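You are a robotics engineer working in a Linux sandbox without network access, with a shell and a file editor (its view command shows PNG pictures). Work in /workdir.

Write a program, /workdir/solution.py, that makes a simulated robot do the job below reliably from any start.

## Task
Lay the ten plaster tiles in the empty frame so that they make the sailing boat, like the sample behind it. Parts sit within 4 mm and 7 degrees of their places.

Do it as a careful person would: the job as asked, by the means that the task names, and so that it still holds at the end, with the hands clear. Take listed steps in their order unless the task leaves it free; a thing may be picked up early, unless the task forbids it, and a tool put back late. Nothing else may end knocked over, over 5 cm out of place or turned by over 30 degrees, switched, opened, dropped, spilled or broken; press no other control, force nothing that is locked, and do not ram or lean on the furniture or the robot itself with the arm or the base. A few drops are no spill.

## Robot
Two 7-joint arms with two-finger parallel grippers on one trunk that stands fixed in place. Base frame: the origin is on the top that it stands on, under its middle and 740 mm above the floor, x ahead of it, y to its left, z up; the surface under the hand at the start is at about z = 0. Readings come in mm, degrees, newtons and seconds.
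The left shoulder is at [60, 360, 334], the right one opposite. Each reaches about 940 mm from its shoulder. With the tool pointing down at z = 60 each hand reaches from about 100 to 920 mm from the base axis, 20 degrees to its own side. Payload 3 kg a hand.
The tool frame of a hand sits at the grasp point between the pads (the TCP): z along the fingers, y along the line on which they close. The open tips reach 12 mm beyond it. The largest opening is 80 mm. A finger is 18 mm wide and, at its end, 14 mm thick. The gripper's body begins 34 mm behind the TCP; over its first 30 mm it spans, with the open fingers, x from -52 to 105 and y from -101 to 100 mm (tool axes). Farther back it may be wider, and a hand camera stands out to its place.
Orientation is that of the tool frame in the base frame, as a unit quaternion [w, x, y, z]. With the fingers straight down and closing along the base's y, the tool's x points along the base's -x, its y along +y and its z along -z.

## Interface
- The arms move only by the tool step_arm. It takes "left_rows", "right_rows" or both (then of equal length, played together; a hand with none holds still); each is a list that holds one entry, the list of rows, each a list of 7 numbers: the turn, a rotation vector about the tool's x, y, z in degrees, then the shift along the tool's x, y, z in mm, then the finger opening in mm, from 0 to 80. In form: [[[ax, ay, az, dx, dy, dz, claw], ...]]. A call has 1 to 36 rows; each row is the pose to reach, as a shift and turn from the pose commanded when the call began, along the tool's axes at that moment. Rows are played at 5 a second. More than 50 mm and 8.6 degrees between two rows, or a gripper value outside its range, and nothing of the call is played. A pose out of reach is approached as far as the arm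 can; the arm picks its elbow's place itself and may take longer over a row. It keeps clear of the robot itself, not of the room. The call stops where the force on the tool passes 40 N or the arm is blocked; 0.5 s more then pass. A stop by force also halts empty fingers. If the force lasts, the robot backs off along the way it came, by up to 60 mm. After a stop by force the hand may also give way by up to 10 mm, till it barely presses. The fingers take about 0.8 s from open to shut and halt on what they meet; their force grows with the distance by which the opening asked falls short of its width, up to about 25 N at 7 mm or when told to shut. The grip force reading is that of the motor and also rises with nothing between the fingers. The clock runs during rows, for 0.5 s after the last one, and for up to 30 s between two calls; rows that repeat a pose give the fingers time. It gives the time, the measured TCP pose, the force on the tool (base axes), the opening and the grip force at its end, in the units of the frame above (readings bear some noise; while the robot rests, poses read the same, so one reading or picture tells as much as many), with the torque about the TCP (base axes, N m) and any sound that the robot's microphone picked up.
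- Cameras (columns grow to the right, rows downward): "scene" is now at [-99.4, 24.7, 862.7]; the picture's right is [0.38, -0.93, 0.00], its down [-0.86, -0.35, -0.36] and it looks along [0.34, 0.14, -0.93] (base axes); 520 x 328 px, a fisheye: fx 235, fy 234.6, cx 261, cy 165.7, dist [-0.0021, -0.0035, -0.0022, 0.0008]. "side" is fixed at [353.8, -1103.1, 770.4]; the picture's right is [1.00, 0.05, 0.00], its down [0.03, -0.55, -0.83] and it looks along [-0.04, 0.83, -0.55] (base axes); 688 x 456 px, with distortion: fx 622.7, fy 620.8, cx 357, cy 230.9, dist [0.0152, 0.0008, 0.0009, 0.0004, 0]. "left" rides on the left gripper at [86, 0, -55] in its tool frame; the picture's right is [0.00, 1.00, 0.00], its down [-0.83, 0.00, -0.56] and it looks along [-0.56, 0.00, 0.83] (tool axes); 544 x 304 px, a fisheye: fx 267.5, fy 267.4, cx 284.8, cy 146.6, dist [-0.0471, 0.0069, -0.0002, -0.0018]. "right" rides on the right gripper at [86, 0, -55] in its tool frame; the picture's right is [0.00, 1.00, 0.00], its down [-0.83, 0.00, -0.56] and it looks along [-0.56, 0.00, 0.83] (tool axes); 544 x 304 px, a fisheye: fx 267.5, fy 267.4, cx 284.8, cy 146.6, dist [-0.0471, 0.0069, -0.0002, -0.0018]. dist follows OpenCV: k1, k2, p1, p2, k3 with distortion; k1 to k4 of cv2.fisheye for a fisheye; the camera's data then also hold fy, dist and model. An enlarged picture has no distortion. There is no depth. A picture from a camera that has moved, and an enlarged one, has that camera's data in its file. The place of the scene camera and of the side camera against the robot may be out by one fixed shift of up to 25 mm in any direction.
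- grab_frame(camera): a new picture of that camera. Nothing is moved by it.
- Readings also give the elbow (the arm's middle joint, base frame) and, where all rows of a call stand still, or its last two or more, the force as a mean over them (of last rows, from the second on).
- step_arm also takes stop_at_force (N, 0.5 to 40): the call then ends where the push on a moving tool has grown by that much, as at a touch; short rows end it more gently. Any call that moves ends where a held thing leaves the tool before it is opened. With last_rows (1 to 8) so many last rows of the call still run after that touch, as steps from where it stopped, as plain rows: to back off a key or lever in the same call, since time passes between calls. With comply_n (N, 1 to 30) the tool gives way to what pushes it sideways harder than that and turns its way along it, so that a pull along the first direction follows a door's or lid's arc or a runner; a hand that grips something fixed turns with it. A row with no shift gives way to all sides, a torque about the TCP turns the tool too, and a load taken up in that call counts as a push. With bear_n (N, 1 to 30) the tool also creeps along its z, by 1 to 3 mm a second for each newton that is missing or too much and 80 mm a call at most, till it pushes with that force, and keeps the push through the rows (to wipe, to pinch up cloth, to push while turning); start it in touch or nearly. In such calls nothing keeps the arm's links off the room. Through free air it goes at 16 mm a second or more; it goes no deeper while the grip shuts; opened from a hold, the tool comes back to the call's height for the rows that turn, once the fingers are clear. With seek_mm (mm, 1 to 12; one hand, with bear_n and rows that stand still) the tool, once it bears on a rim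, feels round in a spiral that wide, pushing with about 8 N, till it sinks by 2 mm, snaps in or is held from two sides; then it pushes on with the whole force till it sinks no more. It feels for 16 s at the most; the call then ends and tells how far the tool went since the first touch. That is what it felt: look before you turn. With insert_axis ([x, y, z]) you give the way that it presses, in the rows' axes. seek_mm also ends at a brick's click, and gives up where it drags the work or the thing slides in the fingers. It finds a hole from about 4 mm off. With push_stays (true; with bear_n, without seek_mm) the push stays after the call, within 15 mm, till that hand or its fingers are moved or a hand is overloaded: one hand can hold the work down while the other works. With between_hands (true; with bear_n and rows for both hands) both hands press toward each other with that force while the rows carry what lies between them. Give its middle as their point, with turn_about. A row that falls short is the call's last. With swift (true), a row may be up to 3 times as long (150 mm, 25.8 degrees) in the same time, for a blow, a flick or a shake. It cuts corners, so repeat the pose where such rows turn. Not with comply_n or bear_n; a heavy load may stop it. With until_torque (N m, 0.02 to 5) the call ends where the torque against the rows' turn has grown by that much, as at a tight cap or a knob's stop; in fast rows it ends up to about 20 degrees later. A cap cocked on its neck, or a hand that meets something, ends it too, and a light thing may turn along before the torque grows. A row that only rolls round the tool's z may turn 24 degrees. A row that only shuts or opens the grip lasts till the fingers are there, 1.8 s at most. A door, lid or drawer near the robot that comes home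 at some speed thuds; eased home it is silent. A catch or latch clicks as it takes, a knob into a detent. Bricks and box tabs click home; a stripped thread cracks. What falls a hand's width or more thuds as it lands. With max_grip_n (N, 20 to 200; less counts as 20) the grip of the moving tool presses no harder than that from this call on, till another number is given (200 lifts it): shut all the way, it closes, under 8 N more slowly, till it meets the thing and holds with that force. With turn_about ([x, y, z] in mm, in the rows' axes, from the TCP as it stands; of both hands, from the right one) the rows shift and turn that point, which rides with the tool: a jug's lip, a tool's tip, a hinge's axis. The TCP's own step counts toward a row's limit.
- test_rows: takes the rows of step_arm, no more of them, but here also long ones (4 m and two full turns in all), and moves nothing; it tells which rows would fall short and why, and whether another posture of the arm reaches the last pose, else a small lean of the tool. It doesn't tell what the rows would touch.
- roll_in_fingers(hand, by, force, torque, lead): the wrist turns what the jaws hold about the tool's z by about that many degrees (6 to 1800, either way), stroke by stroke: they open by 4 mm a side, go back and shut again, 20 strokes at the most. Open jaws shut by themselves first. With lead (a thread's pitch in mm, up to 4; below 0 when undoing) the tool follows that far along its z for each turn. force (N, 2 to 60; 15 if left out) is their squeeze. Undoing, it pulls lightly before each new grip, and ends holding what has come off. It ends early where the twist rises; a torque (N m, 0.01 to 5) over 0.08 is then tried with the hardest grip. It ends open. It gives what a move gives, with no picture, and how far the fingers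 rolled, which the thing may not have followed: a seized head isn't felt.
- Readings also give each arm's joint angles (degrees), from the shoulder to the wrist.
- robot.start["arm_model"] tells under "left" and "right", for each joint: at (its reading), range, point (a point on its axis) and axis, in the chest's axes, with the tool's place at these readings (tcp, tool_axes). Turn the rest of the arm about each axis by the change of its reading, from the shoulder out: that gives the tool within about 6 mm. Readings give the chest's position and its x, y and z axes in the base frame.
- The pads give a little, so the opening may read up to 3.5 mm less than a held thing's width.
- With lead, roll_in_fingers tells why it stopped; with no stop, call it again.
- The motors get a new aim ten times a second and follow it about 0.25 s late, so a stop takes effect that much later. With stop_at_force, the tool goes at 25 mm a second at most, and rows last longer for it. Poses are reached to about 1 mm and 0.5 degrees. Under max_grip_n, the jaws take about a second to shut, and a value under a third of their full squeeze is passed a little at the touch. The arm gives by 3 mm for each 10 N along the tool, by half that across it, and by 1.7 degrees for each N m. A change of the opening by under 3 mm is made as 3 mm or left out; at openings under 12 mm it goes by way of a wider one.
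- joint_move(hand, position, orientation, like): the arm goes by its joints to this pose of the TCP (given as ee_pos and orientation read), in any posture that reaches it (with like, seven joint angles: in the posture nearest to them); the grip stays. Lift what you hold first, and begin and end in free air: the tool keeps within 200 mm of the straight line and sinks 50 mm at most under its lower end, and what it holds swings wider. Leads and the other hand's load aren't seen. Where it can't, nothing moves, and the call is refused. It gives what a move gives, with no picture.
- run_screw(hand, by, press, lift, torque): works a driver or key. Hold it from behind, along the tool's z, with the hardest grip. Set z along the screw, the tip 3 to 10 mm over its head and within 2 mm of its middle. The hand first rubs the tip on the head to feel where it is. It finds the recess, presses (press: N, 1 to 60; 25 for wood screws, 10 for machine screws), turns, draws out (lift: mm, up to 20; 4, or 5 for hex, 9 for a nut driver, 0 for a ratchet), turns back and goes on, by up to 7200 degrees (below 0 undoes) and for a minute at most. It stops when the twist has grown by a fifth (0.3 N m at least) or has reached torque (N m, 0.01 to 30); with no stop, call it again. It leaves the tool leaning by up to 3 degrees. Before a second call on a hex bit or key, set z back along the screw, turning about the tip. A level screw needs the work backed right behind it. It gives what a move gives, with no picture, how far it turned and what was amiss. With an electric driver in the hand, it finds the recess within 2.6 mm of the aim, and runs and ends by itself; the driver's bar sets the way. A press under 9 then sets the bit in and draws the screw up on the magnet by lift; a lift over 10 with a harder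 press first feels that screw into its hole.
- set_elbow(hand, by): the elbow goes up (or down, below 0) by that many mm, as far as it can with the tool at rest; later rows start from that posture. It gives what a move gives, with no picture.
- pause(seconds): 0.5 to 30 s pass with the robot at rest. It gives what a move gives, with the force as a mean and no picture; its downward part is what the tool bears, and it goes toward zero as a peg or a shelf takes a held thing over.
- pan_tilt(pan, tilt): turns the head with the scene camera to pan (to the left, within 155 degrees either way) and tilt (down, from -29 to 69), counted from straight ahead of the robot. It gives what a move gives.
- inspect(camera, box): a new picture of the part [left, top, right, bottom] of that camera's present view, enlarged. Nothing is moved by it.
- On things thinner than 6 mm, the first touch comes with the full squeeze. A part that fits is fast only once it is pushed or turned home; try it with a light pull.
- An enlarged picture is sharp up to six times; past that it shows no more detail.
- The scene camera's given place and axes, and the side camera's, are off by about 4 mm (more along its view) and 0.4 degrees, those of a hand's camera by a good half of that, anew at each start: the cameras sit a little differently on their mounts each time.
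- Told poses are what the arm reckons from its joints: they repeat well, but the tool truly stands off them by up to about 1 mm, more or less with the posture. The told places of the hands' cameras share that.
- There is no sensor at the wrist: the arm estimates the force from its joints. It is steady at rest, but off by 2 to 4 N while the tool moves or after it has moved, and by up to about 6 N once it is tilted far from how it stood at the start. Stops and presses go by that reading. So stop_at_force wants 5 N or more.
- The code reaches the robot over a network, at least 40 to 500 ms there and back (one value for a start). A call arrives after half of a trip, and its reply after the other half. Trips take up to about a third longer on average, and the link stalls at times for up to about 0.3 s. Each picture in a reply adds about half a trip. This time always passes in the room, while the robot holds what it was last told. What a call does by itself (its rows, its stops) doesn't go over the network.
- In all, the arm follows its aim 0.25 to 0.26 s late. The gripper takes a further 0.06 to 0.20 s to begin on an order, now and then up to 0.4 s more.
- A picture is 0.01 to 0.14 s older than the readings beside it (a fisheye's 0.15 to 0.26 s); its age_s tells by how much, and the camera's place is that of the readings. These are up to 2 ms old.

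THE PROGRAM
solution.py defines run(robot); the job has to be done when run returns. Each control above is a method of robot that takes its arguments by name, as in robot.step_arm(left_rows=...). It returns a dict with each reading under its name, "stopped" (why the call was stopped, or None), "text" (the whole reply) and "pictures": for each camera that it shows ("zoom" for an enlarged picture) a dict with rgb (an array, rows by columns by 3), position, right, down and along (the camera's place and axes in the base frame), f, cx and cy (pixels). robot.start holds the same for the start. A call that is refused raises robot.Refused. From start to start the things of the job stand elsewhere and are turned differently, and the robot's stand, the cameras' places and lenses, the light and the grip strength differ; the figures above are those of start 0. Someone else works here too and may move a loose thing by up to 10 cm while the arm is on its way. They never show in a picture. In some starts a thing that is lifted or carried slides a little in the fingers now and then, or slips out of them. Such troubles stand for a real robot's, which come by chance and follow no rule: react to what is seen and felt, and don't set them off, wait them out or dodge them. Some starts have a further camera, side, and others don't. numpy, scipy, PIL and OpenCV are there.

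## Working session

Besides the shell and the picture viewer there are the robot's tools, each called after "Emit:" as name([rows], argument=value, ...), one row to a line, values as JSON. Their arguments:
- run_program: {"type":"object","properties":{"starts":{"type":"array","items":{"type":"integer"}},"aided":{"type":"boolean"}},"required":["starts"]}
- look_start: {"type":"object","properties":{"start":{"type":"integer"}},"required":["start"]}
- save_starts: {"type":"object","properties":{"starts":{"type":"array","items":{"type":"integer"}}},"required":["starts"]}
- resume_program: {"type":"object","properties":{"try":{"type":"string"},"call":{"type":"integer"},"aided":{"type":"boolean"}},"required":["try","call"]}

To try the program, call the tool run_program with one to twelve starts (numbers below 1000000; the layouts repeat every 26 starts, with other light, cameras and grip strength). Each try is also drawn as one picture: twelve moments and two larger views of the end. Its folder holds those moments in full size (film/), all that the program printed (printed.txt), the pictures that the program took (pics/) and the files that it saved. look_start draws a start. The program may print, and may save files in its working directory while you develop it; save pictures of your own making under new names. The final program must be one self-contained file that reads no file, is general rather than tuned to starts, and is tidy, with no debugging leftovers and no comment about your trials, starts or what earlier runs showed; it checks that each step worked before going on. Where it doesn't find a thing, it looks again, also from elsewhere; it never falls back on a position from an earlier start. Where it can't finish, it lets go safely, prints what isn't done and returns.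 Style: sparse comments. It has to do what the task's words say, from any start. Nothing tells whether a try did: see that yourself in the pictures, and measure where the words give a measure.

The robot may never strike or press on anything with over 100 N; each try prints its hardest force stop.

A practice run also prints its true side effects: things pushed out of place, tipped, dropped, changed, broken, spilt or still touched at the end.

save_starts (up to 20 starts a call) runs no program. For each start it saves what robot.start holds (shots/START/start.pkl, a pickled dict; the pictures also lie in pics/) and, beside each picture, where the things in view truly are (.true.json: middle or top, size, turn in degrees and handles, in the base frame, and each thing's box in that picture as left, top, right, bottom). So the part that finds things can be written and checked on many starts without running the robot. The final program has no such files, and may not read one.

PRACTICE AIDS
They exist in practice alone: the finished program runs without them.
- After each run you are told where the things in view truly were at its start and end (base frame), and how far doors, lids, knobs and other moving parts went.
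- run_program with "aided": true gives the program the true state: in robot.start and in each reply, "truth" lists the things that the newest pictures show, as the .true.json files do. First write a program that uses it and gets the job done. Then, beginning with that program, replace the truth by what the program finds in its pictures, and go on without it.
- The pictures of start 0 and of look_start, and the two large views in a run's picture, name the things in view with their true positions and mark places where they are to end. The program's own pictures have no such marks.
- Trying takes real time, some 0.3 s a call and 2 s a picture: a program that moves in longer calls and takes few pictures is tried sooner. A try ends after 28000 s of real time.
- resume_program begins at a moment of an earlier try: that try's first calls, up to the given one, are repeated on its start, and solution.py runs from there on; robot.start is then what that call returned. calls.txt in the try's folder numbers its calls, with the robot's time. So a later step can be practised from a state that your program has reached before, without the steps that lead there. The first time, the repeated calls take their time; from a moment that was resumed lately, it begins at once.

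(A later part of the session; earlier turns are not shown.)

```bash
cd /workdir && cat build.sh && wc -l src/*.py dev/tail.py && cat src/p0_parts.py src/p1_vision.py
```

```text
cd /workdir; cat src/p*.py dev/tail.py > solution.py; python -c "import ast;ast.parse(open('solution.py').read())" && wc -l solution.py
  256 src/p0_parts.py
  299 src/p1_vision.py
  278 src/p2_plan.py
  152 src/p3_arms.py
  271 src/p4_survey.py
  351 src/p5_job.py
   41 dev/tail.py
 1648 total
"""Lay the ten tiles of the sailing-boat mosaic in the empty frame (mm, degrees, base frame)."""
from collections import Counter
from functools import lru_cache
from itertools import cycle, product

import cv2
import numpy as np
from scipy.ndimage import gaussian_filter1d
from scipy.optimize import least_squares
from scipy.sparse import csr_matrix
from scipy.sparse.csgraph import dijkstra
from scipy.spatial.distance import cdist
from scipy.spatial.transform import Rotation


# ---------------------------------------------------------------- poses and polygons

def rot(axis, deg):
    a = np.radians(np.asarray(deg, float))
    R = np.zeros(a.shape + (3, 3))
    i, j = (axis + 1) % 3, (axis + 2) % 3
    R[..., axis, axis] = 1
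    R[..., i, i] = R[..., j, j] = np.cos(a)
    R[..., j, i] = np.sin(a)
    R[..., i, j] = -np.sin(a)
    return R


def pose(p=(0, 0, 0), R=np.eye(3)):
    T = np.eye(4)
    T[:3, :3], T[:3, 3] = R, p
    return T


def flat(x, y, yaw, z=0.0):
    return pose((x, y, z), rot(2, yaw))


def twist(v):
    return pose(v[:3], Rotation.from_rotvec(v[3:], degrees=True).as_matrix())


def untwist(T):
    return np.r_[T[:3, 3], Rotation.from_matrix(T[:3, :3]).as_rotvec(degrees=True)]


def offset(A, B):
    """Distance and angle between two poses."""
    v = untwist(np.linalg.inv(A) @ B)
    return np.linalg.norm(v[:3]), np.linalg.norm(v[3:])


def carry(T, P):
    return np.asarray(P, float) @ T[:3, :3].T + T[:3, 3]


def level(T, z=0.0):
    return flat(*T[:2, 3], yaw_of(T), z)


def raised(T, dz):
    return pose((0, 0, dz)) @ T


def yaw_of(T):
    return np.degrees(np.arctan2(T[1, 0], T[0, 0]))


def tilt_of(T):
    return np.degrees(np.arccos(min(1.0, abs(T[2, 2]))))


def wrap(deg):
    return (np.asarray(deg) + 180) % 360 - 180


def unit(v):
    return v / np.maximum(np.linalg.norm(v, axis=-1, keepdims=True), 1e-9)


def at_height(xy, z):
    return np.c_[xy, np.full(len(xy), float(z))]


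def rect(half_x, half_y):
    return np.array([(-1, -1), (1, -1), (1, 1), (-1, 1)]) * np.array([half_x, half_y], float)


def normals(poly):
    return unit(np.roll(poly, -1, 0) - poly)[:, ::-1] * (1, -1)


def grown(poly, by):
    n = normals(poly)
    m = np.roll(n, 1, 0)
    return poly + by * (n + m) / (1 + (n * m).sum(1))[:, None]


def hull(points):
    return cv2.convexHull(np.float32(points))[:, 0].astype(float)


def outside(poly, xy):
    """How far points lie outside a convex polygon (below zero inside)."""
    n = normals(poly)
    return (np.asarray(xy)[..., :2] @ n.T - (n * poly).sum(1)).max(-1)


def gap_between(a, b, shift=(0, 0)):
    """Clearance of two convex polygons (below zero where they overlap), the first one shifted."""
    n = np.vstack([normals(b), -normals(a)])
    return ((a @ n.T).min(0) - (b @ n.T).max(0) + np.asarray(shift) @ n.T).max(-1)


def outline_at(T, poly):
    return carry(T, at_height(poly, 0))[:, :2]


def along_outline(poly, step, trim):
    """Points spread along the sides, with the sides' outward normals."""
    points, outs = [], []
    for a, b, n in zip(poly, np.roll(poly, -1, 0), normals(poly)):
        length = np.linalg.norm(b - a)
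        t = np.linspace(trim, length - trim, max(2, int((length - 2 * trim) / step) + 1)) / length
        points.append(a + t[:, None] * (b - a))
        outs.append(np.tile(n, (len(t), 1)))
    return np.vstack(points), np.vstack(outs)


def grid(poly, step):
    lo, hi = poly.min(0), poly.max(0)
    return np.array(list(product(np.arange(lo[0], hi[0], step), np.arange(lo[1], hi[1], step))))


# A solid is a convex prism: pose, outline, and its two ends along z. ACROSS lays that z along x.
ACROSS = pose(R=np.eye(3)[:, [1, 2, 0]])


def distance_to(solid, P):
    T, poly, low, high = solid
    local = (P - T[:3, 3]) @ T[:3, :3]
    a, b = outside(poly, local), np.maximum(low - local[..., 2], local[..., 2] - high)
    return np.where((a > 0) & (b > 0), np.hypot(a, b), np.maximum(a, b))


# ---------------------------------------------------------------- the parts

SLAB, RELIEF, JOINT = 14.0, 24.0, 1.06
CHAMFER, FOOT = 0.65, 0.6
FLOOR, RIM = 14.0, 24.0
FRAME_OUT, FRAME_IN = rect(101, 80), rect(84.6, 63.6)
CLOUD = np.array([(-19.6, -2.3), (-18.2, -7.7), (-12.5, -10.3), (13.5, -10.3), (17.8, -7.5), (19.6, -2.8),
                  (15.7, 3.5), (7.8, 7.7), (-2.3, 10.3), (-9.3, 8.8), (-18.3, 1.5)])
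FISH = np.array([(17.7, 0), (16.4, 2.9), (4.8, 8.3), (0.2, 7.9), (-8.8, 3.1), (-17.3, 7), (-17.3, -7),
                 (-8.8, -3.1), (0.2, -7.9), (4.8, -8.3), (16.4, -2.9)])
HEART = np.array([(0, -11), (10.8, 1), (11.6, 6), (8.7, 10), (4, 10.8), (0, 8.3), (-4, 10.8), (-8.7, 10),
                  (-11.6, 6), (-10.8, 1)])
SHELL = np.array([(-1.3, -8.4), (1.3, -8.4), (9, 0.5), (8.6, 3.8), (3.8, 8.7), (-3.8, 8.7), (-8.6, 3.8), (-9, 0.5)])
CABIN = np.array([(-20.5, 0), (-18.5, -5.2), (-13, -7.5), (13, -7.5), (18.5, -5.2), (20.5, 0), (18.5, 5.2),
                  (13, 7.5), (-13, 7.5), (-18.5, 5.2)])


def rosette(corners, outer, inner):
    a = np.radians(90 + np.arange(2 * corners) * 180 / corners)
    return np.c_[np.cos(a), np.sin(a)] * np.tile([outer, inner], corners)[:, None]


class Tile:
    """A slab with a relief on top; its origin is under the middle of the relief."""
    taper = 0.6

    def __init__(self, name, colour, cell, relief_colour, relief, middle):
        self.name, self.colour, self.relief_colour = name, colour, relief_colour
        self.outline = grown(np.array(cell, float), -JOINT / 2) - middle
        self.relief, self.knob = relief, hull(relief)
        self.home = pose((*middle, FLOOR))
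        self.size = np.linalg.norm(self.outline, axis=1).max()
        self.rims = [(self.outline, SLAB)]

        inner = grid(self.outline, 5.0)
        self.face = inner[(outside(self.outline, inner) < -1.5) & (outside(self.knob, inner) > 2)]
        self.top = np.array([p for p in grid(relief, 3.0) if cv2.pointPolygonTest(np.float32(relief), tuple(p), True) > 1.2])
        self.edge, self.out = along_outline(self.outline, 5, 2)

    def marks(self, lean):
        """Points that must (or must not) show a colour to an eye that is lean aside for each mm up."""
        z = np.where(self.out @ lean > 0, 1, SLAB)
        face = np.vstack([self.face, self.edge - 1.5 * self.out])
        face = face[(outside(self.knob, face + 5 * lean) > 1) & (outside(self.knob, face + 10 * lean) > 1)]
        foot = np.c_[self.edge - 1.5 * self.out, z][z < SLAB]
        return [(np.vstack([at_height(face, SLAB), foot]), self.colour, True),
                (at_height(self.top, RELIEF), self.relief_colour.replace('white', 'pale'), True),
                (np.c_[self.edge + 2.5 * self.out, z], self.colour, False)]

    def settled(self, T, z):
        """A measured pose laid level on a ground at height z, or None if it does not lie there."""
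        heights = carry(T, at_height(self.outline, SLAB))[:, 2] - SLAB - z
        if -3.5 < heights.min() and heights.max() < 4.5:
            return level(T @ pose((0, 0, SLAB)), z)

    def solids(self, T):
        return [(T, self.outline, 0, SLAB), (T, self.knob, SLAB, RELIEF)]


def boat():
    def sea(x):
        return x, -35 + x * 3 / 84

    def deck(x):
        return x, -7.65 + x * 2.5 / 84

    top, fold = (8, 63), (-24, 26.85)
    return [
        Tile('orange-fish sea tile', 'navy', [sea(-84), (-84, -63), (-14, -63), sea(4)], 'orange', FISH * 0.89, (-44.1, -49.2)),
        Tile('white-fish sea tile', 'navy', [sea(4), (-14, -63), (84, -63), sea(84)], 'white', FISH, (39.6, -48.6)),
        Tile('shell wave tile', 'green', [deck(-84), sea(-84), sea(-36), deck(-56)], 'white', SHELL, (-64.8, -24.3)),
        Tile('star wave tile', 'green', [deck(58), sea(36), sea(84), deck(84)], 'peach', rosette(5, 10.2, 5.9), (65.1, -20.6)),
        Tile('hull tile', 'red', [deck(-56), sea(-36), sea(36), deck(58)], 'white', CABIN, (0.5, -20.4)),
        Tile('small-cloud sky tile', 'sky', [(-84, 31), deck(-84), deck(-56), fold], 'white', CLOUD * 0.787, (-61.4, 12.8)),
        Tile('large-cloud sky tile', 'sky', [(-84, 63), (-84, 31), fold, top], 'white', CLOUD, (-44.7, 48.0)),
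        Tile('sun sky tile', 'sky', [top, deck(58), deck(84), (84, 63)], 'yellow', rosette(8, 13.9, 13.9), (56.5, 34.1)),
        Tile('heart sail tile', 'white', [top, deck(-56), deck(8)], 'red', HEART, (-11.2, 11.5)),
        Tile('flower sail tile', 'yellow', [top, deck(8), deck(58)], 'white', rosette(6, 10.1, 8.2), (25.2, 10.3))]


TILES = boat()


class Frame:
    size, taper = 129.0, 0.0
    rims = [(FRAME_OUT, RIM), (FRAME_IN[::-1], RIM)]
    on = np.vstack([along_outline(grown(FRAME_IN, by), step, 0)[0] for by, step in ((2.5, 20), (8, 10), (13.5, 20))])
    beside = along_outline(grown(FRAME_OUT, 4), 12, 0)

    @staticmethod
    def marks(lean):
        xy, out = Frame.beside
        return [(at_height(Frame.on, RIM), 'wood', True), (np.c_[xy, np.where(out @ lean > 0, 0, RIM)], 'wood', False)]


class Sample:
    size = 100.0
    plaque = pose((0, -6, 105), rot(0, 60))
    profile = np.array([(-68, 0), (66, 0), (66, 15), (38, 175), (16, 186), (-9, 175), (-68, 74)], float)

    @staticmethod
    def marks(_):
        return [(np.vstack([carry(Sample.plaque @ tile.home, at_height(tile.face[::2], SLAB))
                            for tile in TILES if tile.colour == colour]), colour, True)
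                for colour in ('sky', 'navy', 'red', 'yellow', 'green')]

    @staticmethod
    def solid(T):
        return T @ ACROSS, Sample.profile, -101, 101




# ---------------------------------------------------------------- pictures

class View:
    """One picture with its camera; fix corrects the camera's told pose, and blind holds what is in its way."""

    def __init__(self, picture, fix=np.eye(4), blind=()):
        self.rgb, self.blind = np.float32(picture['rgb']), list(blind)
        u, _, w = np.linalg.svd(np.array([picture[k] for k in ('right', 'down', 'along')], float).T)
        self.told = pose(picture['position'], u @ w)
        self.T = self.told @ fix
        self.f = np.array([picture['f'], picture.get('fy', picture['f'])])
        self.centre = np.array([picture['cx'], picture['cy']])
        self.model, self.k = picture.get('model'), picture.get('dist')

    @property
    def eye(self):
        return self.T[:3, 3]

    def move(self, T):
        self.T, self.blind = T @ self.T, [(T @ at, *shape) for at, *shape in self.blind]

    def project(self, P):
        X = (np.asarray(P, float) - self.eye) @ self.T[:3, :3]
        xy, z, k = X[..., :2], X[..., 2:], self.k
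        if self.model == 'fisheye':
            r = np.maximum(np.linalg.norm(xy, axis=-1, keepdims=True), 1e-9)
            a = np.minimum(np.arctan2(r, z), 1.45)
            xy = xy / r * a * (1 + k[0] * a ** 2 + k[1] * a ** 4 + k[2] * a ** 6 + k[3] * a ** 8)
        else:
            xy = xy / np.maximum(z, 1e-3)
            if k is not None:
                r2 = (xy ** 2).sum(-1, keepdims=True)
                xy = xy * (1 + k[0] * r2 + k[1] * r2 ** 2)
        return self.centre + self.f * xy

    def shows(self, P, border=2):
        uv = self.project(P)
        return ((uv > border) & (uv < np.array(self.rgb.shape[1::-1]) - 1 - border)).all(-1)

    def colours(self, P):
        uv = np.float32(self.project(P))
        return cv2.remap(self.rgb, uv[..., 0], uv[..., 1], cv2.INTER_LINEAR, borderMode=cv2.BORDER_REPLICATE)


def hidden(eye, P, solids):
    """Which points have one of the convex prisms between them and the eye."""
    out = np.zeros(len(P), bool)
    for T, poly, low, high in solids:
        back = np.linalg.inv(T)
        a, b, side = carry(back, eye), carry(back, P), normals(poly)
        n = np.vstack([at_height(side, 0), (0, 0, 1), (0, 0, -1)])
        room = np.r_[(side * poly).sum(1), high, -low] - n @ a
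        rate = (b - a) @ n.T
        rate[np.abs(rate) < 1e-9] = 1e-9
        t = room / rate
        enter, leave = np.where(rate < 0, t, 0).max(1), np.where(rate > 0, t, 1).min(1)
        out |= (enter < leave) & (enter < 0.995)
    return out


# Colours against the table top: red less green, blue less green, their spread, log brightness, its spread.
PALETTE = {'table': (0, 0, 0.045, -0.05, 0.3), 'wood': (0.2, -0.07, 0.075, -0.4, 0.3),
           'dark wood': (0.27, -0.22, 0.07, -0.7, 0.3),
           'white': (-0.06, 0.09, 0.06, 0.3, 0.3), 'peach': (0.22, -0.11, 0.08, 0.1, 0.3),
           'red': (0.64, 0.06, 0.16, -0.4, 0.5), 'navy': (-0.28, 0.66, 0.15, -0.5, 0.45),
           'sky': (-0.26, 0.35, 0.1, 0, 0.4), 'green': (-0.55, 0.17, 0.15, -0.4, 0.5),
           'yellow': (0.19, -0.58, 0.14, -0.1, 0.4), 'orange': (0.44, -0.4, 0.12, -0.1, 0.4)}
GLARE = {'navy': (-0.16, 0.42, 0.06, -0.25, 0.2), 'orange': (0.34, -0.21, 0.06, 0, 0.2)}


def tint(rgb, ground):
    c = (rgb + 2) / (ground + 2)
    mean = c.mean(-1)
    return (c[..., 0] - c[..., 1]) / mean, (c[..., 2] - c[..., 1]) / mean, np.log(mean)


def classify(rgb, ground):
    u, v, light = tint(rgb, ground)

    def odds_of(a, b, s, c, t):
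        return np.exp(-((u - a) ** 2 + (v - b) ** 2) / (2 * s * s) - (light - c) ** 2 / (2 * t * t))

    odds = {name: odds_of(*colour) for name, colour in PALETTE.items()}
    for name, colour in GLARE.items():
        odds[name] += odds_of(*colour)
    total = sum(odds.values()) + 0.01
    # In shade, white looks like the table and peach like wood.
    odds['wood'] += odds.pop('dark wood')
    odds['pale'] = odds['white'] + 0.5 * odds['table'] + 0.2 * odds['wood']
    odds['white'] += 0.2 * odds['table']
    odds['peach'] += 0.5 * odds['wood']
    return {name: np.float32(p / total) for name, p in odds.items()}


class Chart:
    """A view laid flat on the plane of the slab tops, with each colour's likelihood."""

    def __init__(self, view, low, high, cell, blind=(), height=SLAB):
        self.view, self.low, self.cell, self.height = view, np.array(low, float), cell, height
        x, y = np.meshgrid(*(np.arange(a, b, cell) for a, b in zip(low, high)), indexing='ij')
        P = np.dstack([x, y, np.full_like(x, height)])
        self.rgb = cv2.GaussianBlur(view.colours(P), (0, 0), 0.7)
        self.seen, blind = view.shows(P), [*blind, *view.blind]
        if blind:
            coarse = P[::3, ::3]
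            shade = hidden(view.eye, coarse.reshape(-1, 3), blind).reshape(coarse.shape[:2])
            self.seen &= ~np.kron(shade, np.ones((3, 3), bool))[:len(x), :x.shape[1]]
        self.ground = self.table_colour()
        self.maps = {name: p * self.seen for name, p in classify(self.rgb, self.ground).items()}

    def table_colour(self):
        small, seen = self.rgb[::4, ::4], self.seen[::4, ::4]
        if seen.sum() < 20:
            return np.full_like(self.rgb, 128)
        u, v, light = tint(small, np.ones(3))
        beige = seen & (u > -0.05) & (u < 0.3) & (v < 0.02) & (v > -0.4) & (light > np.median(light[seen]) - 0.35)
        usual = ground = np.median(small[beige if beige.sum() > 20 else seen], 0)
        for _ in range(2):
            u, v, light = tint(small, ground)
            w = np.float32(seen * np.exp(-(u * u + v * v) / (2 * 0.045 ** 2) - light ** 2 / (2 * 0.4 ** 2)))[..., None]
            total = cv2.GaussianBlur(np.dstack([small * w, w]), (0, 0), 7 / self.cell)
            ground = (total[..., :3] + 0.01 * usual) / (total[..., 3:] + 0.01)
        return cv2.resize(np.float32(ground), self.rgb.shape[1::-1])

    def cells(self, P):
        eye = self.view.eye
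        xy = eye[:2] + (P[..., :2] - eye[:2]) * (eye[2] - self.height) / (eye[2] - P[..., 2:])
        ij = np.rint((xy - self.low) / self.cell).astype(int)
        return tuple(np.clip(ij[..., k], 0, self.seen.shape[k] - 1) for k in (0, 1))

    def place(self, i, j, z):
        eye = self.view.eye
        return eye[:2] + (self.low + self.cell * np.array([i, j]) - eye[:2]) * (eye[2] - z) / (eye[2] - self.height)

    def agreement(self, thing, poses):
        """How well the colours bear out each of some poses that lie close together."""
        eye, score = carry(np.linalg.inv(poses[len(poses) // 2]), self.view.eye), 1.0
        for points, colour, wanted in thing.marks(eye[:2] / max(10, eye[2] - SLAB)):
            ij = self.cells(points @ np.swapaxes(poses[:, :3, :3], 1, 2) + poses[:, None, :3, 3])
            share = self.maps[colour][ij].sum(-1) / np.maximum(self.seen[ij].sum(-1), 0.6 * max(1, len(points)))
            score = score * (share if wanted else (1 - share) ** 2)
        return score

    def scores(self, thing, xy, z, yaws, reach, step):
        """For each turn, the best match on a grid of places: score, xy, yaw."""
        shifts = np.arange(-reach, reach + 0.01, step)
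        places = np.array(list(product(shifts, shifts))) + xy
        for yaw in yaws:
            poses = np.tile(flat(0, 0, yaw, z), (len(places), 1, 1))
            poses[:, :2, 3] = places
            score = self.agreement(thing, poses)
            yield score.max(), places[score.argmax()], yaw

    def match(self, thing, xy, yaw=0.0, reach=9, swing=180, z=0.0):
        """The best few poses by colour, each with its score."""
        step, turn = max(3.0, reach / 6), min(10, 600 / thing.size)
        rough = self.scores(thing, xy, z, yaw + np.arange(-swing, swing + 0.01, turn), reach, step)
        rough, found = sorted(rough, key=lambda m: -m[0]), []
        for score, xy, yaw in rough:
            if len(found) < 3 and score > 0.6 * rough[0][0] and all(abs(wrap(yaw - yaw_of(T))) > 25 for _, T in found):
                fine = self.scores(thing, xy, z, yaw + np.linspace(-turn, turn, 7), step, step / 3)
                score, xy, yaw = max(fine, key=lambda m: m[0])
                found.append((score, flat(*xy, yaw, z)))
        return found

    def blur(self, colour, mm):
        return cv2.GaussianBlur(self.maps[colour], (0, 0), mm / self.cell)

    def peaks(self, heat, count, apart, floor):
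        for _ in range(count):
            i, j = np.unravel_index(heat.argmax(), heat.shape)
            if heat[i, j] < floor:
                return
            cv2.circle(heat, (int(j), int(i)), int(apart / self.cell), 0, -1)
            yield i, j

    def tile_guesses(self, tile, z=0.0):
        heat = self.blur(tile.relief_colour, 4) * self.blur(tile.colour, 11) * (1 - self.blur('table', 4))
        return [m for i, j in self.peaks(heat, 4, 22, 0.02) for m in self.match(tile, self.place(i, j, z + RELIEF), z=z)]

    def frame_guesses(self):
        a = np.hypot(*np.ogrid[-110:110:self.cell, -110:110:self.cell])
        ring = np.float32((a > 64) & (a < 110))
        heat = cv2.filter2D(self.maps['wood'], -1, ring / ring.sum(), borderType=cv2.BORDER_CONSTANT)
        return [m for i, j in self.peaks(heat, 3, 70, 0.1) for m in self.match(Frame, self.place(i, j, RIM), 0, 24, 90)]

    def sample_guesses(self):
        heat = (self.blur('sky', 40) * self.blur('navy', 50) * self.blur('red', 35) * self.blur('yellow', 35)) ** 0.25
        return [m for i, j in self.peaks(heat, 3, 90, 0.01) for m in self.match(Sample, self.place(i, j, 115), -90, 48, 60)]


def edge_rays(view, thing, T, reach, blind, aloft, feet=True):
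    """Where the picture shows the thing's edges: model points, their directions, and the rays to what is seen."""
    found, eye = [], carry(np.linalg.inv(T), view.eye)
    for poly, z in thing.rims:
        xy, out = along_outline(poly, max(1.5 if aloft else 2.5, thing.size / 25), 3 if aloft else 4.5)
        lean = ((eye[:2] - xy) * out).sum(1) / (eye[2] - z)
        X, N = at_height(xy, z - CHAMFER), at_height(out, 0)
        X[lean < -1] += CHAMFER * ((0, 0, 1) - N[lean < -1])
        found.append((X, N, lean, lean > 0.03))
        if feet and len(found) == 1:
            near = lean > 0.03
            found.append((at_height(xy[near] - thing.taper * out[near], FOOT), N[near], lean[near], np.zeros(near.sum(), bool)))
    X, N, lean, facing = (np.concatenate(part) for part in zip(*found))
    P, out, run = carry(T, X), N @ T[:3, :3].T, np.cross((0, 0, 1), N) @ T[:3, :3].T
    uv = view.project(P)
    along, across = view.project(P + run) - uv, view.project(P + out) - uv
    scale = np.abs(along[:, 0] * across[:, 1] - along[:, 1] * across[:, 0]) / np.maximum(np.linalg.norm(along, axis=1), 1e-6)
    keep = view.shows(P, 5) & (scale > 0.3)
    for side in (-1, 1):
        keep &= ~hidden(view.eye, P + side * (0.6 + reach / 2) * out, blind)
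    # A side face that is only a few pixels wide blurs into the edge.
    keep &= ~facing | (lean * 11 * scale > 3) & (lean > 0.27 * aloft)
    if feet and not aloft and isinstance(thing, Tile):
        keep &= (lean <= 0.03) | (lean > 0.27)
    if keep.sum() < 4:
        return None
    X, N, P, out, run, scale, facing = (a[keep] for a in (X, N, P, out, run, scale, facing))

    step = np.maximum(0.5 / scale, max(reach / 40, 0.1 * aloft))
    k = np.arange(-48, 49)
    line = P[:, None] + (step[:, None] * k)[..., None] * out[:, None]
    profile = np.mean([view.colours(line + t * run[:, None]) for t in np.linspace(-1.2, 1.2, 7)], 0)
    light = profile.mean(-1) + 8
    falls = -gaussian_filter1d(np.log(light), 1.7, axis=1, order=1)
    hue = np.linalg.norm(gaussian_filter1d(profile / light[..., None], 1.7, axis=1, order=1), axis=-1)
    # In the hand's shade a top may be darker than the side; the step then lies above the chamfer.
    power = np.where(facing[:, None], np.abs(falls) if aloft else falls, np.hypot(hue, 0.3 * falls))
    span = np.maximum(reach / step, 4)[:, None] + (facing * aloft * 2 * CHAMFER / step)[:, None]
    peak = (power >= np.roll(power, 1, 1)) & (power > np.roll(power, -1, 1)) & (np.abs(k) <= span)
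    rank = np.where(peak, power * np.exp(-0.5 * (k / span) ** 2), 0)
    if isinstance(thing, Tile) and not aloft:
        rank[falls < 0] *= 0.4  # Beyond a dark joint, the light rises again at the neighbour.
    i, rows = np.clip(rank.argmax(1), 1, len(k) - 2), np.arange(len(P))
    a, b, c = (power[rows, i + d] for d in (-1, 0, 1))
    good = (rank.max(1) > 0) & (b > 0.004)
    offset = (k[i] + np.clip(0.5 * (a - c) / np.minimum(a - 2 * b + c, -1e-9), -1, 1)) * step
    X = X + (facing & (falls[rows, i] < 0))[:, None] * CHAMFER * ((0, 0, 1) - N)
    rays = unit(P + offset[:, None] * out - view.eye)
    noise = np.hypot(0.15 if aloft else 0.1, 0.25 / scale)
    return X, np.cross((0, 0, 1), N), rays, np.tile(view.eye, (len(X), 1)), noise, good


def fit(views, thing, T0, spread, reaches=(3, 1.5, 0.8), blind=(), pinch=None, feet=True):
    """Pose from the edges, near T0 by the given spreads: pose, share of edges that agree, its uncertainty.

    For a thing in the fingers, pinch tells where on it they are; the spreads then count from there.
    """
    x, spread, aloft = np.zeros(6), np.array(spread, float), pinch is not None
    share, doubt, axes = 0.0, spread, pinch if aloft else np.eye(4)

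    def placed(x):
        return T0 @ axes @ twist(x) @ np.linalg.inv(axes)

    for reach in reaches:
        T = placed(x)
        own = [(T, thing.knob, SLAB, RELIEF)] if isinstance(thing, Tile) else []
        parts = [edge_rays(view, thing, T, reach, [*blind, *own, *view.blind], aloft, feet) for view in views]
        parts = [part for part in parts if part]
        if not parts:
            return T0, 0.0, spread
        X, D, rays, eyes, noise, good = (np.concatenate(part) for part in zip(*parts))

        def misses(x):
            T = placed(x)
            sight = carry(T, X) - eyes
            return (unit(np.cross(sight, D @ T[:3, :3].T)) * rays).sum(1) * np.linalg.norm(sight, axis=1)

        for width in (1.0, 0.6, 0.35, 0.25):
            r = misses(x)
            J = np.stack([(misses(x + 1e-3 * e) - r) / 1e-3 for e in np.eye(6)], 1)
            w = good / (1 + (r / np.maximum(width * reach, noise)) ** 2) ** 2 / (3 * noise) ** 2
            H = J.T @ (J * w[:, None]) + np.diag(spread ** -2)
            x -= np.linalg.solve(H, J.T @ (w * r) + x / spread ** 2)
        share = np.mean(good & (np.abs(misses(x)) < 2.2 * noise))
        doubt = np.sqrt(np.diag(np.linalg.inv(H)))
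    return placed(x), share, doubt


def best_fit(views, thing, guesses, spread, reaches, blind=(), feet=True):
    """The guess whose colours and edges agree best with the pictures: quality, pose."""
    best = 0.0, None
    for score, T in sorted(guesses, key=lambda m: -m[0])[:6]:
        if score ** 0.5 > best[0]:
            T, share, _ = fit(views, thing, T, spread, reaches, blind, feet=feet)
            best = max(best, (score ** 0.5 * share, T), key=lambda m: m[0])
    return best


def tumble(charts, tile, T):
    """Raise and tip a guess until its colours fit the views from all sides: score, pose."""
    random, score = np.random.default_rng(0), 0.0
    for size in np.geomspace(1, 0.08, 14):
        poses = np.array([T] + [T @ twist(v) for v in random.normal(size=(200, 6)) * size * (5, 5, 6, 12, 12, 10)])
        scores = np.prod([chart.agreement(tile, poses) for chart in charts], 0) * (poses[:, 2, 3] > -2)
        score, T = scores.max() ** (1 / len(charts)), poses[scores.argmax()]
    return score, T
```

```bash
cd /workdir && cat src/p4_survey.py
```

```text
# ---------------------------------------------------------------- what stands where

ON_TABLE, ON_FLOOR, TIPPED = (3, 3, 0.4, 0.1, 0.1, 5), (2, 2, 0.5, 0.5, 0.5, 3), (3, 3, 3, 6, 6, 5)
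FRAME_SPREAD = (2, 2, 0.5, 0.15, 0.15, 1)


def sits_right(tile, T):
    return T is not None and offset(tile.home, T)[0] < 3.5 and offset(tile.home, T)[1] < 4.5


class Table:
    """The places of the sample, the frame and the tiles, and the ways to find them. Laid tiles count from the frame."""

    def __init__(self, arms):
        self.arms, self.room = arms, arms.room
        self.frame = self.sample = None
        self.loose, self.laid = {}, {}
        self.sides = cycle((0, 10, 20, 5, 15, 25, 12))

    def places(self):
        return {**self.loose, **{tile: self.frame @ T for tile, T in self.laid.items()}}

    def missing(self):
        return [tile for tile in TILES if tile not in self.places()]

    def on_frame(self, tile, T, spare=0.0):
        return gap_between(outline_at(T, tile.outline), outline_at(self.frame, FRAME_OUT)) < spare

    def blind(self, near=None, but=None):
        """The sample and the tiles near a place, as things that hide the view."""
        return [Sample.solid(self.sample)] + [solid for tile, T in self.places().items() for solid in tile.solids(T)
                                              if tile is not but and near is not None and offset(T, near)[0] < 130]

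    def update_room(self, but=None):
        self.room.solids = FIXTURES + [Sample.solid(self.sample)]
        self.room.low = [(self.frame, FRAME_OUT, 0, FLOOR + RELIEF)]
        self.room.low += [(T, tile.outline, 0, RELIEF) for tile, T in self.loose.items() if tile is not but]

    def scene_views(self, pan=0):
        for hand in HANDS:
            self.arms.park(hand)
        self.arms.robot.pan_tilt(pan=pan, tilt=68)
        self.arms.robot.pause(seconds=0.5)
        self.arms.lens['scene'] = self.arms.picture('scene')
        return [self.arms.close_up('scene', at_height(rect(340, 270) + (370, y), 0)) for y in (-280, 70, 420)]

    def find_sample(self, views):
        guesses = [m for view in views for m in Chart(view, (300, -400), (950, 550), 2.5).sample_guesses()]
        score, T = max(guesses, key=lambda m: m[0], default=(0, None))
        if score < 0.05:
            raise Trouble('the sample is not in sight')
        self.sample = T

    def find_frame(self, views):
        blind = self.blind()
        found = [best_fit([view], Frame, Chart(view, (40, -400), (620, 500), 2.5, blind).frame_guesses(),
                          (8, 8, 15, 0.3, 0.3, 4), (8, 4, 2), blind) for view in views]
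        quality, T = max(found, key=lambda m: m[0])
        note('scene frame', quality)
        if quality < 0.35:
            raise Trouble('the frame is not in sight')
        upright = yaw_of(self.sample if self.frame is None else self.frame)
        self.frame = flat(*T[:2, 3], upright + wrap(2 * (yaw_of(T) - upright)) / 2)
        self.update_room()
        return T[:3, 3]

    def find_tiles(self, views, blind):
        """Note where the pictures show the missing tiles; a place goes to the tile that fits it best."""
        found = []
        for view in views:
            chart = Chart(view, (-40, -620), (700, 720), 1.5, blind)
            found += [(*best_fit([view], tile, chart.tile_guesses(tile), ON_TABLE, (4, 2, 1.5), blind), tile)
                      for tile in self.missing()]
        for quality, T, tile in sorted(found, key=lambda m: -m[0]):
            if quality > 0.45 and tile not in self.loose and not self.on_frame(tile, T, -3):
                if all(offset(T, other)[0] > 22 for other in self.places().values()):
                    note('found', tile.name, quality, T[:2, 3])
                    self.loose[tile] = level(T)

    def survey(self):
        for hand in HANDS:
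            self.arms.rise(hand, 380)
            self.arms.swing(hand, PARKED)
        views = self.scene_views()
        self.find_sample(views)
        seen = self.find_frame(views)
        for hand in HANDS:
            self.calibrate(hand)
        for view in views:
            view.move(pose(self.frame[:3, 3] - seen))
        self.arms.fix['scene'] = np.linalg.inv(views[0].told) @ views[0].T
        self.find_sample(views)
        self.find_tiles(views, self.blind())
        self.room.limit = np.array([self.sample[0, 3] + 150, max([510] + [T[1, 3] + 150 for T in self.loose.values()])])

    def lookouts(self, hand, xy):
        """Easy poses from which the hand camera shows a place, from different sides, with their awkwardness."""
        planner, found, chosen = Planner(self.room, hand), [], []
        for yaw in range(next(self.sides), 360, 30):
            options = [flat(*xy, yaw) @ tool(ahead, 0, z, 0) for ahead, z in product((-35, 0, 40), (130, 170))]
            found.append(min(((planner.ease(T), yaw, T) for T in options), key=lambda m: m[0]))
        for ease, yaw, T in sorted(found, key=lambda m: m[0]):
            if ease < np.inf and all(abs(wrap(yaw - other)) > 80 for _, other, _ in chosen):
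                chosen.append((ease, yaw, T))
        return [(ease, T) for ease, _, T in chosen[:3]]

    def look_round(self, place, radius, hand=None):
        """Close pictures of a place from up to three sides."""
        options = {h: self.lookouts(h, place[:2, 3]) for h in ([hand] if hand else HANDS)}
        hand = max(options, key=lambda h: sum(1 / (1 + ease) for ease, _ in options[h]))
        for _, T in options[hand]:
            try:
                self.arms.travel(hand, T)
            except NoWay:
                continue
            self.arms.step(hand, opening=80)
            yield hand, self.arms.close_up(hand, around(place, radius))

    def frame_in(self, view, blind, reach):
        """The frame as a hand camera shows it, within reach of where it was: share of edges that agree, pose."""
        xy, steps = self.frame[:2, 3], np.arange(-(reach // 45), reach // 45 + 1) * 45
        chart, search = Chart(view, xy - 160 - reach, xy + 160 + reach, 2.0, blind), (5, 5, 3, 0.6, 0.6, 3)
        guesses = [m for shift in product(steps, steps)
                   for m in chart.match(Frame, xy + shift, yaw_of(self.frame), 24, min(reach / 2, 35))]
        _, T = best_fit([view], Frame, guesses, search, (6, 3, 1.5), blind)
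        # A pose that is off by the rim's width fits most edges, too.
        guesses = [start @ flat(x, y, 0) for start, by in ((T, 16), (self.frame, 4)) if start is not None
                   for x, y in product((0, -by, by), repeat=2)]
        fits = [fit([view], Frame, level(T), search, (6, 3, 1.5, 0.8), blind) for T in guesses]
        return max(((share * (doubt[:2].max() < 1.5 and chart.agreement(Frame, T[None])[0] > 0.08), T)
                    for T, share, doubt in fits), key=lambda m: m[0])

    def calibrate(self, hand):
        """Find how the hand camera really sits, from views of the frame."""
        told, seen = [], []
        for _, view in self.look_round(self.frame, 150, hand):
            share, T = self.frame_in(view, self.blind(), 50)
            if share > 0.78:
                told.append(view.told)
                seen.append(np.linalg.inv(view.T) @ T)
                self.frame = level(T)
        corners = at_height(FRAME_OUT, RIM)

        def misses(x):
            wanted = carry(self.frame @ flat(*x[6:]), corners)
            return np.r_[np.ravel([carry(a @ twist(x[:6]) @ b, corners) - wanted for a, b in zip(told, seen)]),
                         x[:6] / (5, 5, 5, 0.5, 0.5, 0.5)]

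        x = least_squares(misses, np.zeros(9), loss='soft_l1').x
        note('calibrated', hand, x, np.abs(misses(x)[:-6]).max(initial=0), len(seen))
        if len(seen) < 2 or np.abs(misses(x)[:-6]).max() > 2.5:
            raise Trouble(f'the {hand} camera gives no steady view of the frame')
        self.arms.fix[hand], self.frame = twist(x[:6]), self.frame @ flat(*x[6:])

    def follow_frame(self, hand, close, blind=()):
        """Measure the frame from where the hand is; tells how far it lay from where it was thought to be."""
        old, wide, blind = self.frame, self.arms.picture(hand), [*blind, *self.blind(self.frame)]
        T, share, doubt = fit([close, wide], Frame, level(old), FRAME_SPREAD, blind=blind)
        note('frame', share, untwist(np.linalg.inv(old) @ T), doubt)
        if share < 0.8:
            _, guess = self.frame_in(wide, blind, 110)
            other, better, _ = fit([close, wide], Frame, level(guess), FRAME_SPREAD, blind=blind)
            note('frame again', share, better, untwist(np.linalg.inv(old) @ other))
            if better > share + 0.05:
                T, share = other, better
        if share < 0.55:
            raise Lost('the frame is not where it was')
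        self.frame = T if offset(old, T)[0] < 4 else level(T)
        self.update_room()
        return max(offset(old, T))

    def look_at(self, hand, tile):
        """Find a loose tile again from close by; tells how far it lay from where it was thought to be."""
        T = self.loose.pop(tile)
        blind, lying = self.blind(), T[2, 3] < 1
        for view in (lambda: self.arms.close_up(hand, around(T, tile.size + 40)), lambda: self.arms.picture(hand)):
            view = view()
            chart = Chart(view, T[:2, 3] - 170, T[:2, 3] + 170, 1.0, blind)
            guesses = [(chart.agreement(tile, T[None])[0], T)]
            if lying:
                guesses += chart.match(tile, T[:2, 3], yaw_of(T), 12, 20) + chart.tile_guesses(tile)
            guesses = [m for m in guesses if all(offset(m[1], other)[0] > 15 for other in self.places().values())]
            quality, seen = best_fit([view], tile, guesses, ON_TABLE if lying else (2, 2, 0.6, 1, 1, 3), (3, 1.5, 0.8), blind)
            note('look', tile.name, quality, None if seen is None else untwist(np.linalg.inv(T) @ seen))
            if quality > (0.18 if seen is not None and max(offset(T, seen)) < 10 else 0.42):
                self.loose[tile] = level(seen) if lying else seen
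                return max(offset(T, seen))
        raise Lost(f'the {tile.name} is not where it was', T)

    def locate(self, place):
        """Look round a place for missing tiles, however they lie on other things."""
        views, charts = [], []
        for _, view in self.look_round(place, 130):
            views.append(view)
            charts.append(Chart(view, place[:2, 3] - 170, place[:2, 3] + 170, 1.0, self.blind()))
        for tile in self.missing() if views else ():
            guesses = []
            for chart in charts:
                for _, T in chart.tile_guesses(tile):
                    ray = chart.view.eye - T[:3, 3] - (0, 0, RELIEF)
                    poses = np.array([pose(ray * z / ray[2]) @ T for z in range(0, 44, 4)])
                    scores = np.prod([other.agreement(tile, poses) for other in charts], 0)
                    guesses.append((scores.max(), poses[scores.argmax()]))
            guesses = [m for m in guesses if all(offset(m[1], other)[0] > 10 for other in self.places().values())]
            guesses = [tumble(charts, tile, T) for _, T in sorted(guesses, key=lambda m: -m[0])[:4]]
            quality, T = best_fit(views, tile, guesses, TIPPED, (3, 2, 1.2, 0.8), self.blind())
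            note('locate', tile.name, quality, [round(m[0], 2) for m in guesses], None if T is None else untwist(T), None if T is None else tilt_of(T))
            if quality < 0.3:
                continue
            inside, aside = tile.settled(np.linalg.inv(self.frame) @ T, FLOOR), tile.settled(T, 0)
            if sits_right(tile, inside):
                self.laid[tile] = inside
            else:
                self.loose[tile] = aside if aside is not None else T if inside is None else self.frame @ inside

    def search(self, hint=None):
        """Look for the missing tiles: near the hint, from the head, on the frame, then with each hand from above."""
        if hint is not None:
            self.locate(hint)
        if self.missing():
            views = self.scene_views()
            self.find_frame(views)
            self.find_tiles(views, self.blind())
        if self.missing():
            self.locate(self.frame)
        for turn, hand in product((10, -25, 40), HANDS):
            if self.missing():
                for arm in HANDS:
                    self.arms.park(arm)
                self.arms.swing(hand, np.array([turn / 3, -25, 0, 125, 0, 122, turn], float))
                self.arms.jaws(hand, 80)
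                views = [self.arms.close_up(hand, around(flat(270, -y * MIRROR[hand][1], 0), 250)) for y in (400, 150)]
                self.find_tiles(views, self.blind())
                self.arms.swing(hand, PARKED)

    def check(self, views, tiles, needed):
        """Measure laid tiles in views that count from the frame; gives those that are seen to sit right."""
        good = []
        for tile in tiles:
            T = self.laid[tile]
            blind = [other.solids(at)[1] for other, at in self.laid.items() if other is not tile]
            seen, share, doubt = fit(views, tile, T, TIPPED if views[1:] else ON_FLOOR, (2, 1, 0.7), blind, feet=False)
            note('  check', len(views), tile.name[:12], share, untwist(np.linalg.inv(tile.home) @ seen), np.abs(carry(seen, at_height(tile.outline, SLAB))[:, 2] - 28).max(), doubt)
            seen = tile.settled(seen, FLOOR)
            if share > needed and doubt[:2].max() < 0.8 and sits_right(tile, seen):
                good.append(tile)
                if share > 0.7 and doubt[:2].max() < 0.45:
                    self.laid[tile] = seen
        return good

    def from_frame(self, hand, view):
        """Measure the frame in a view, and count the view from it."""
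        self.follow_frame(hand, view)
        view.blind += self.blind()
        view.move(np.linalg.inv(self.frame))
        return view

    def inspect(self, tiles):
        """Make sure from several sides that these tiles sit right; those that don't count as missing."""
        tiles, views = [tile for tile in tiles if tile in self.laid], []
        for hand, view in self.look_round(self.frame, 140):
            views.append(self.from_frame(hand, view))
            good = self.check(views, tiles, 0.6) if views[1:] else []
            tiles = [tile for tile in tiles if tile not in good]
            if not tiles:
                return
        for tile in tiles:
            del self.laid[tile]
        raise Lost('a tile does not sit right', self.frame)
```

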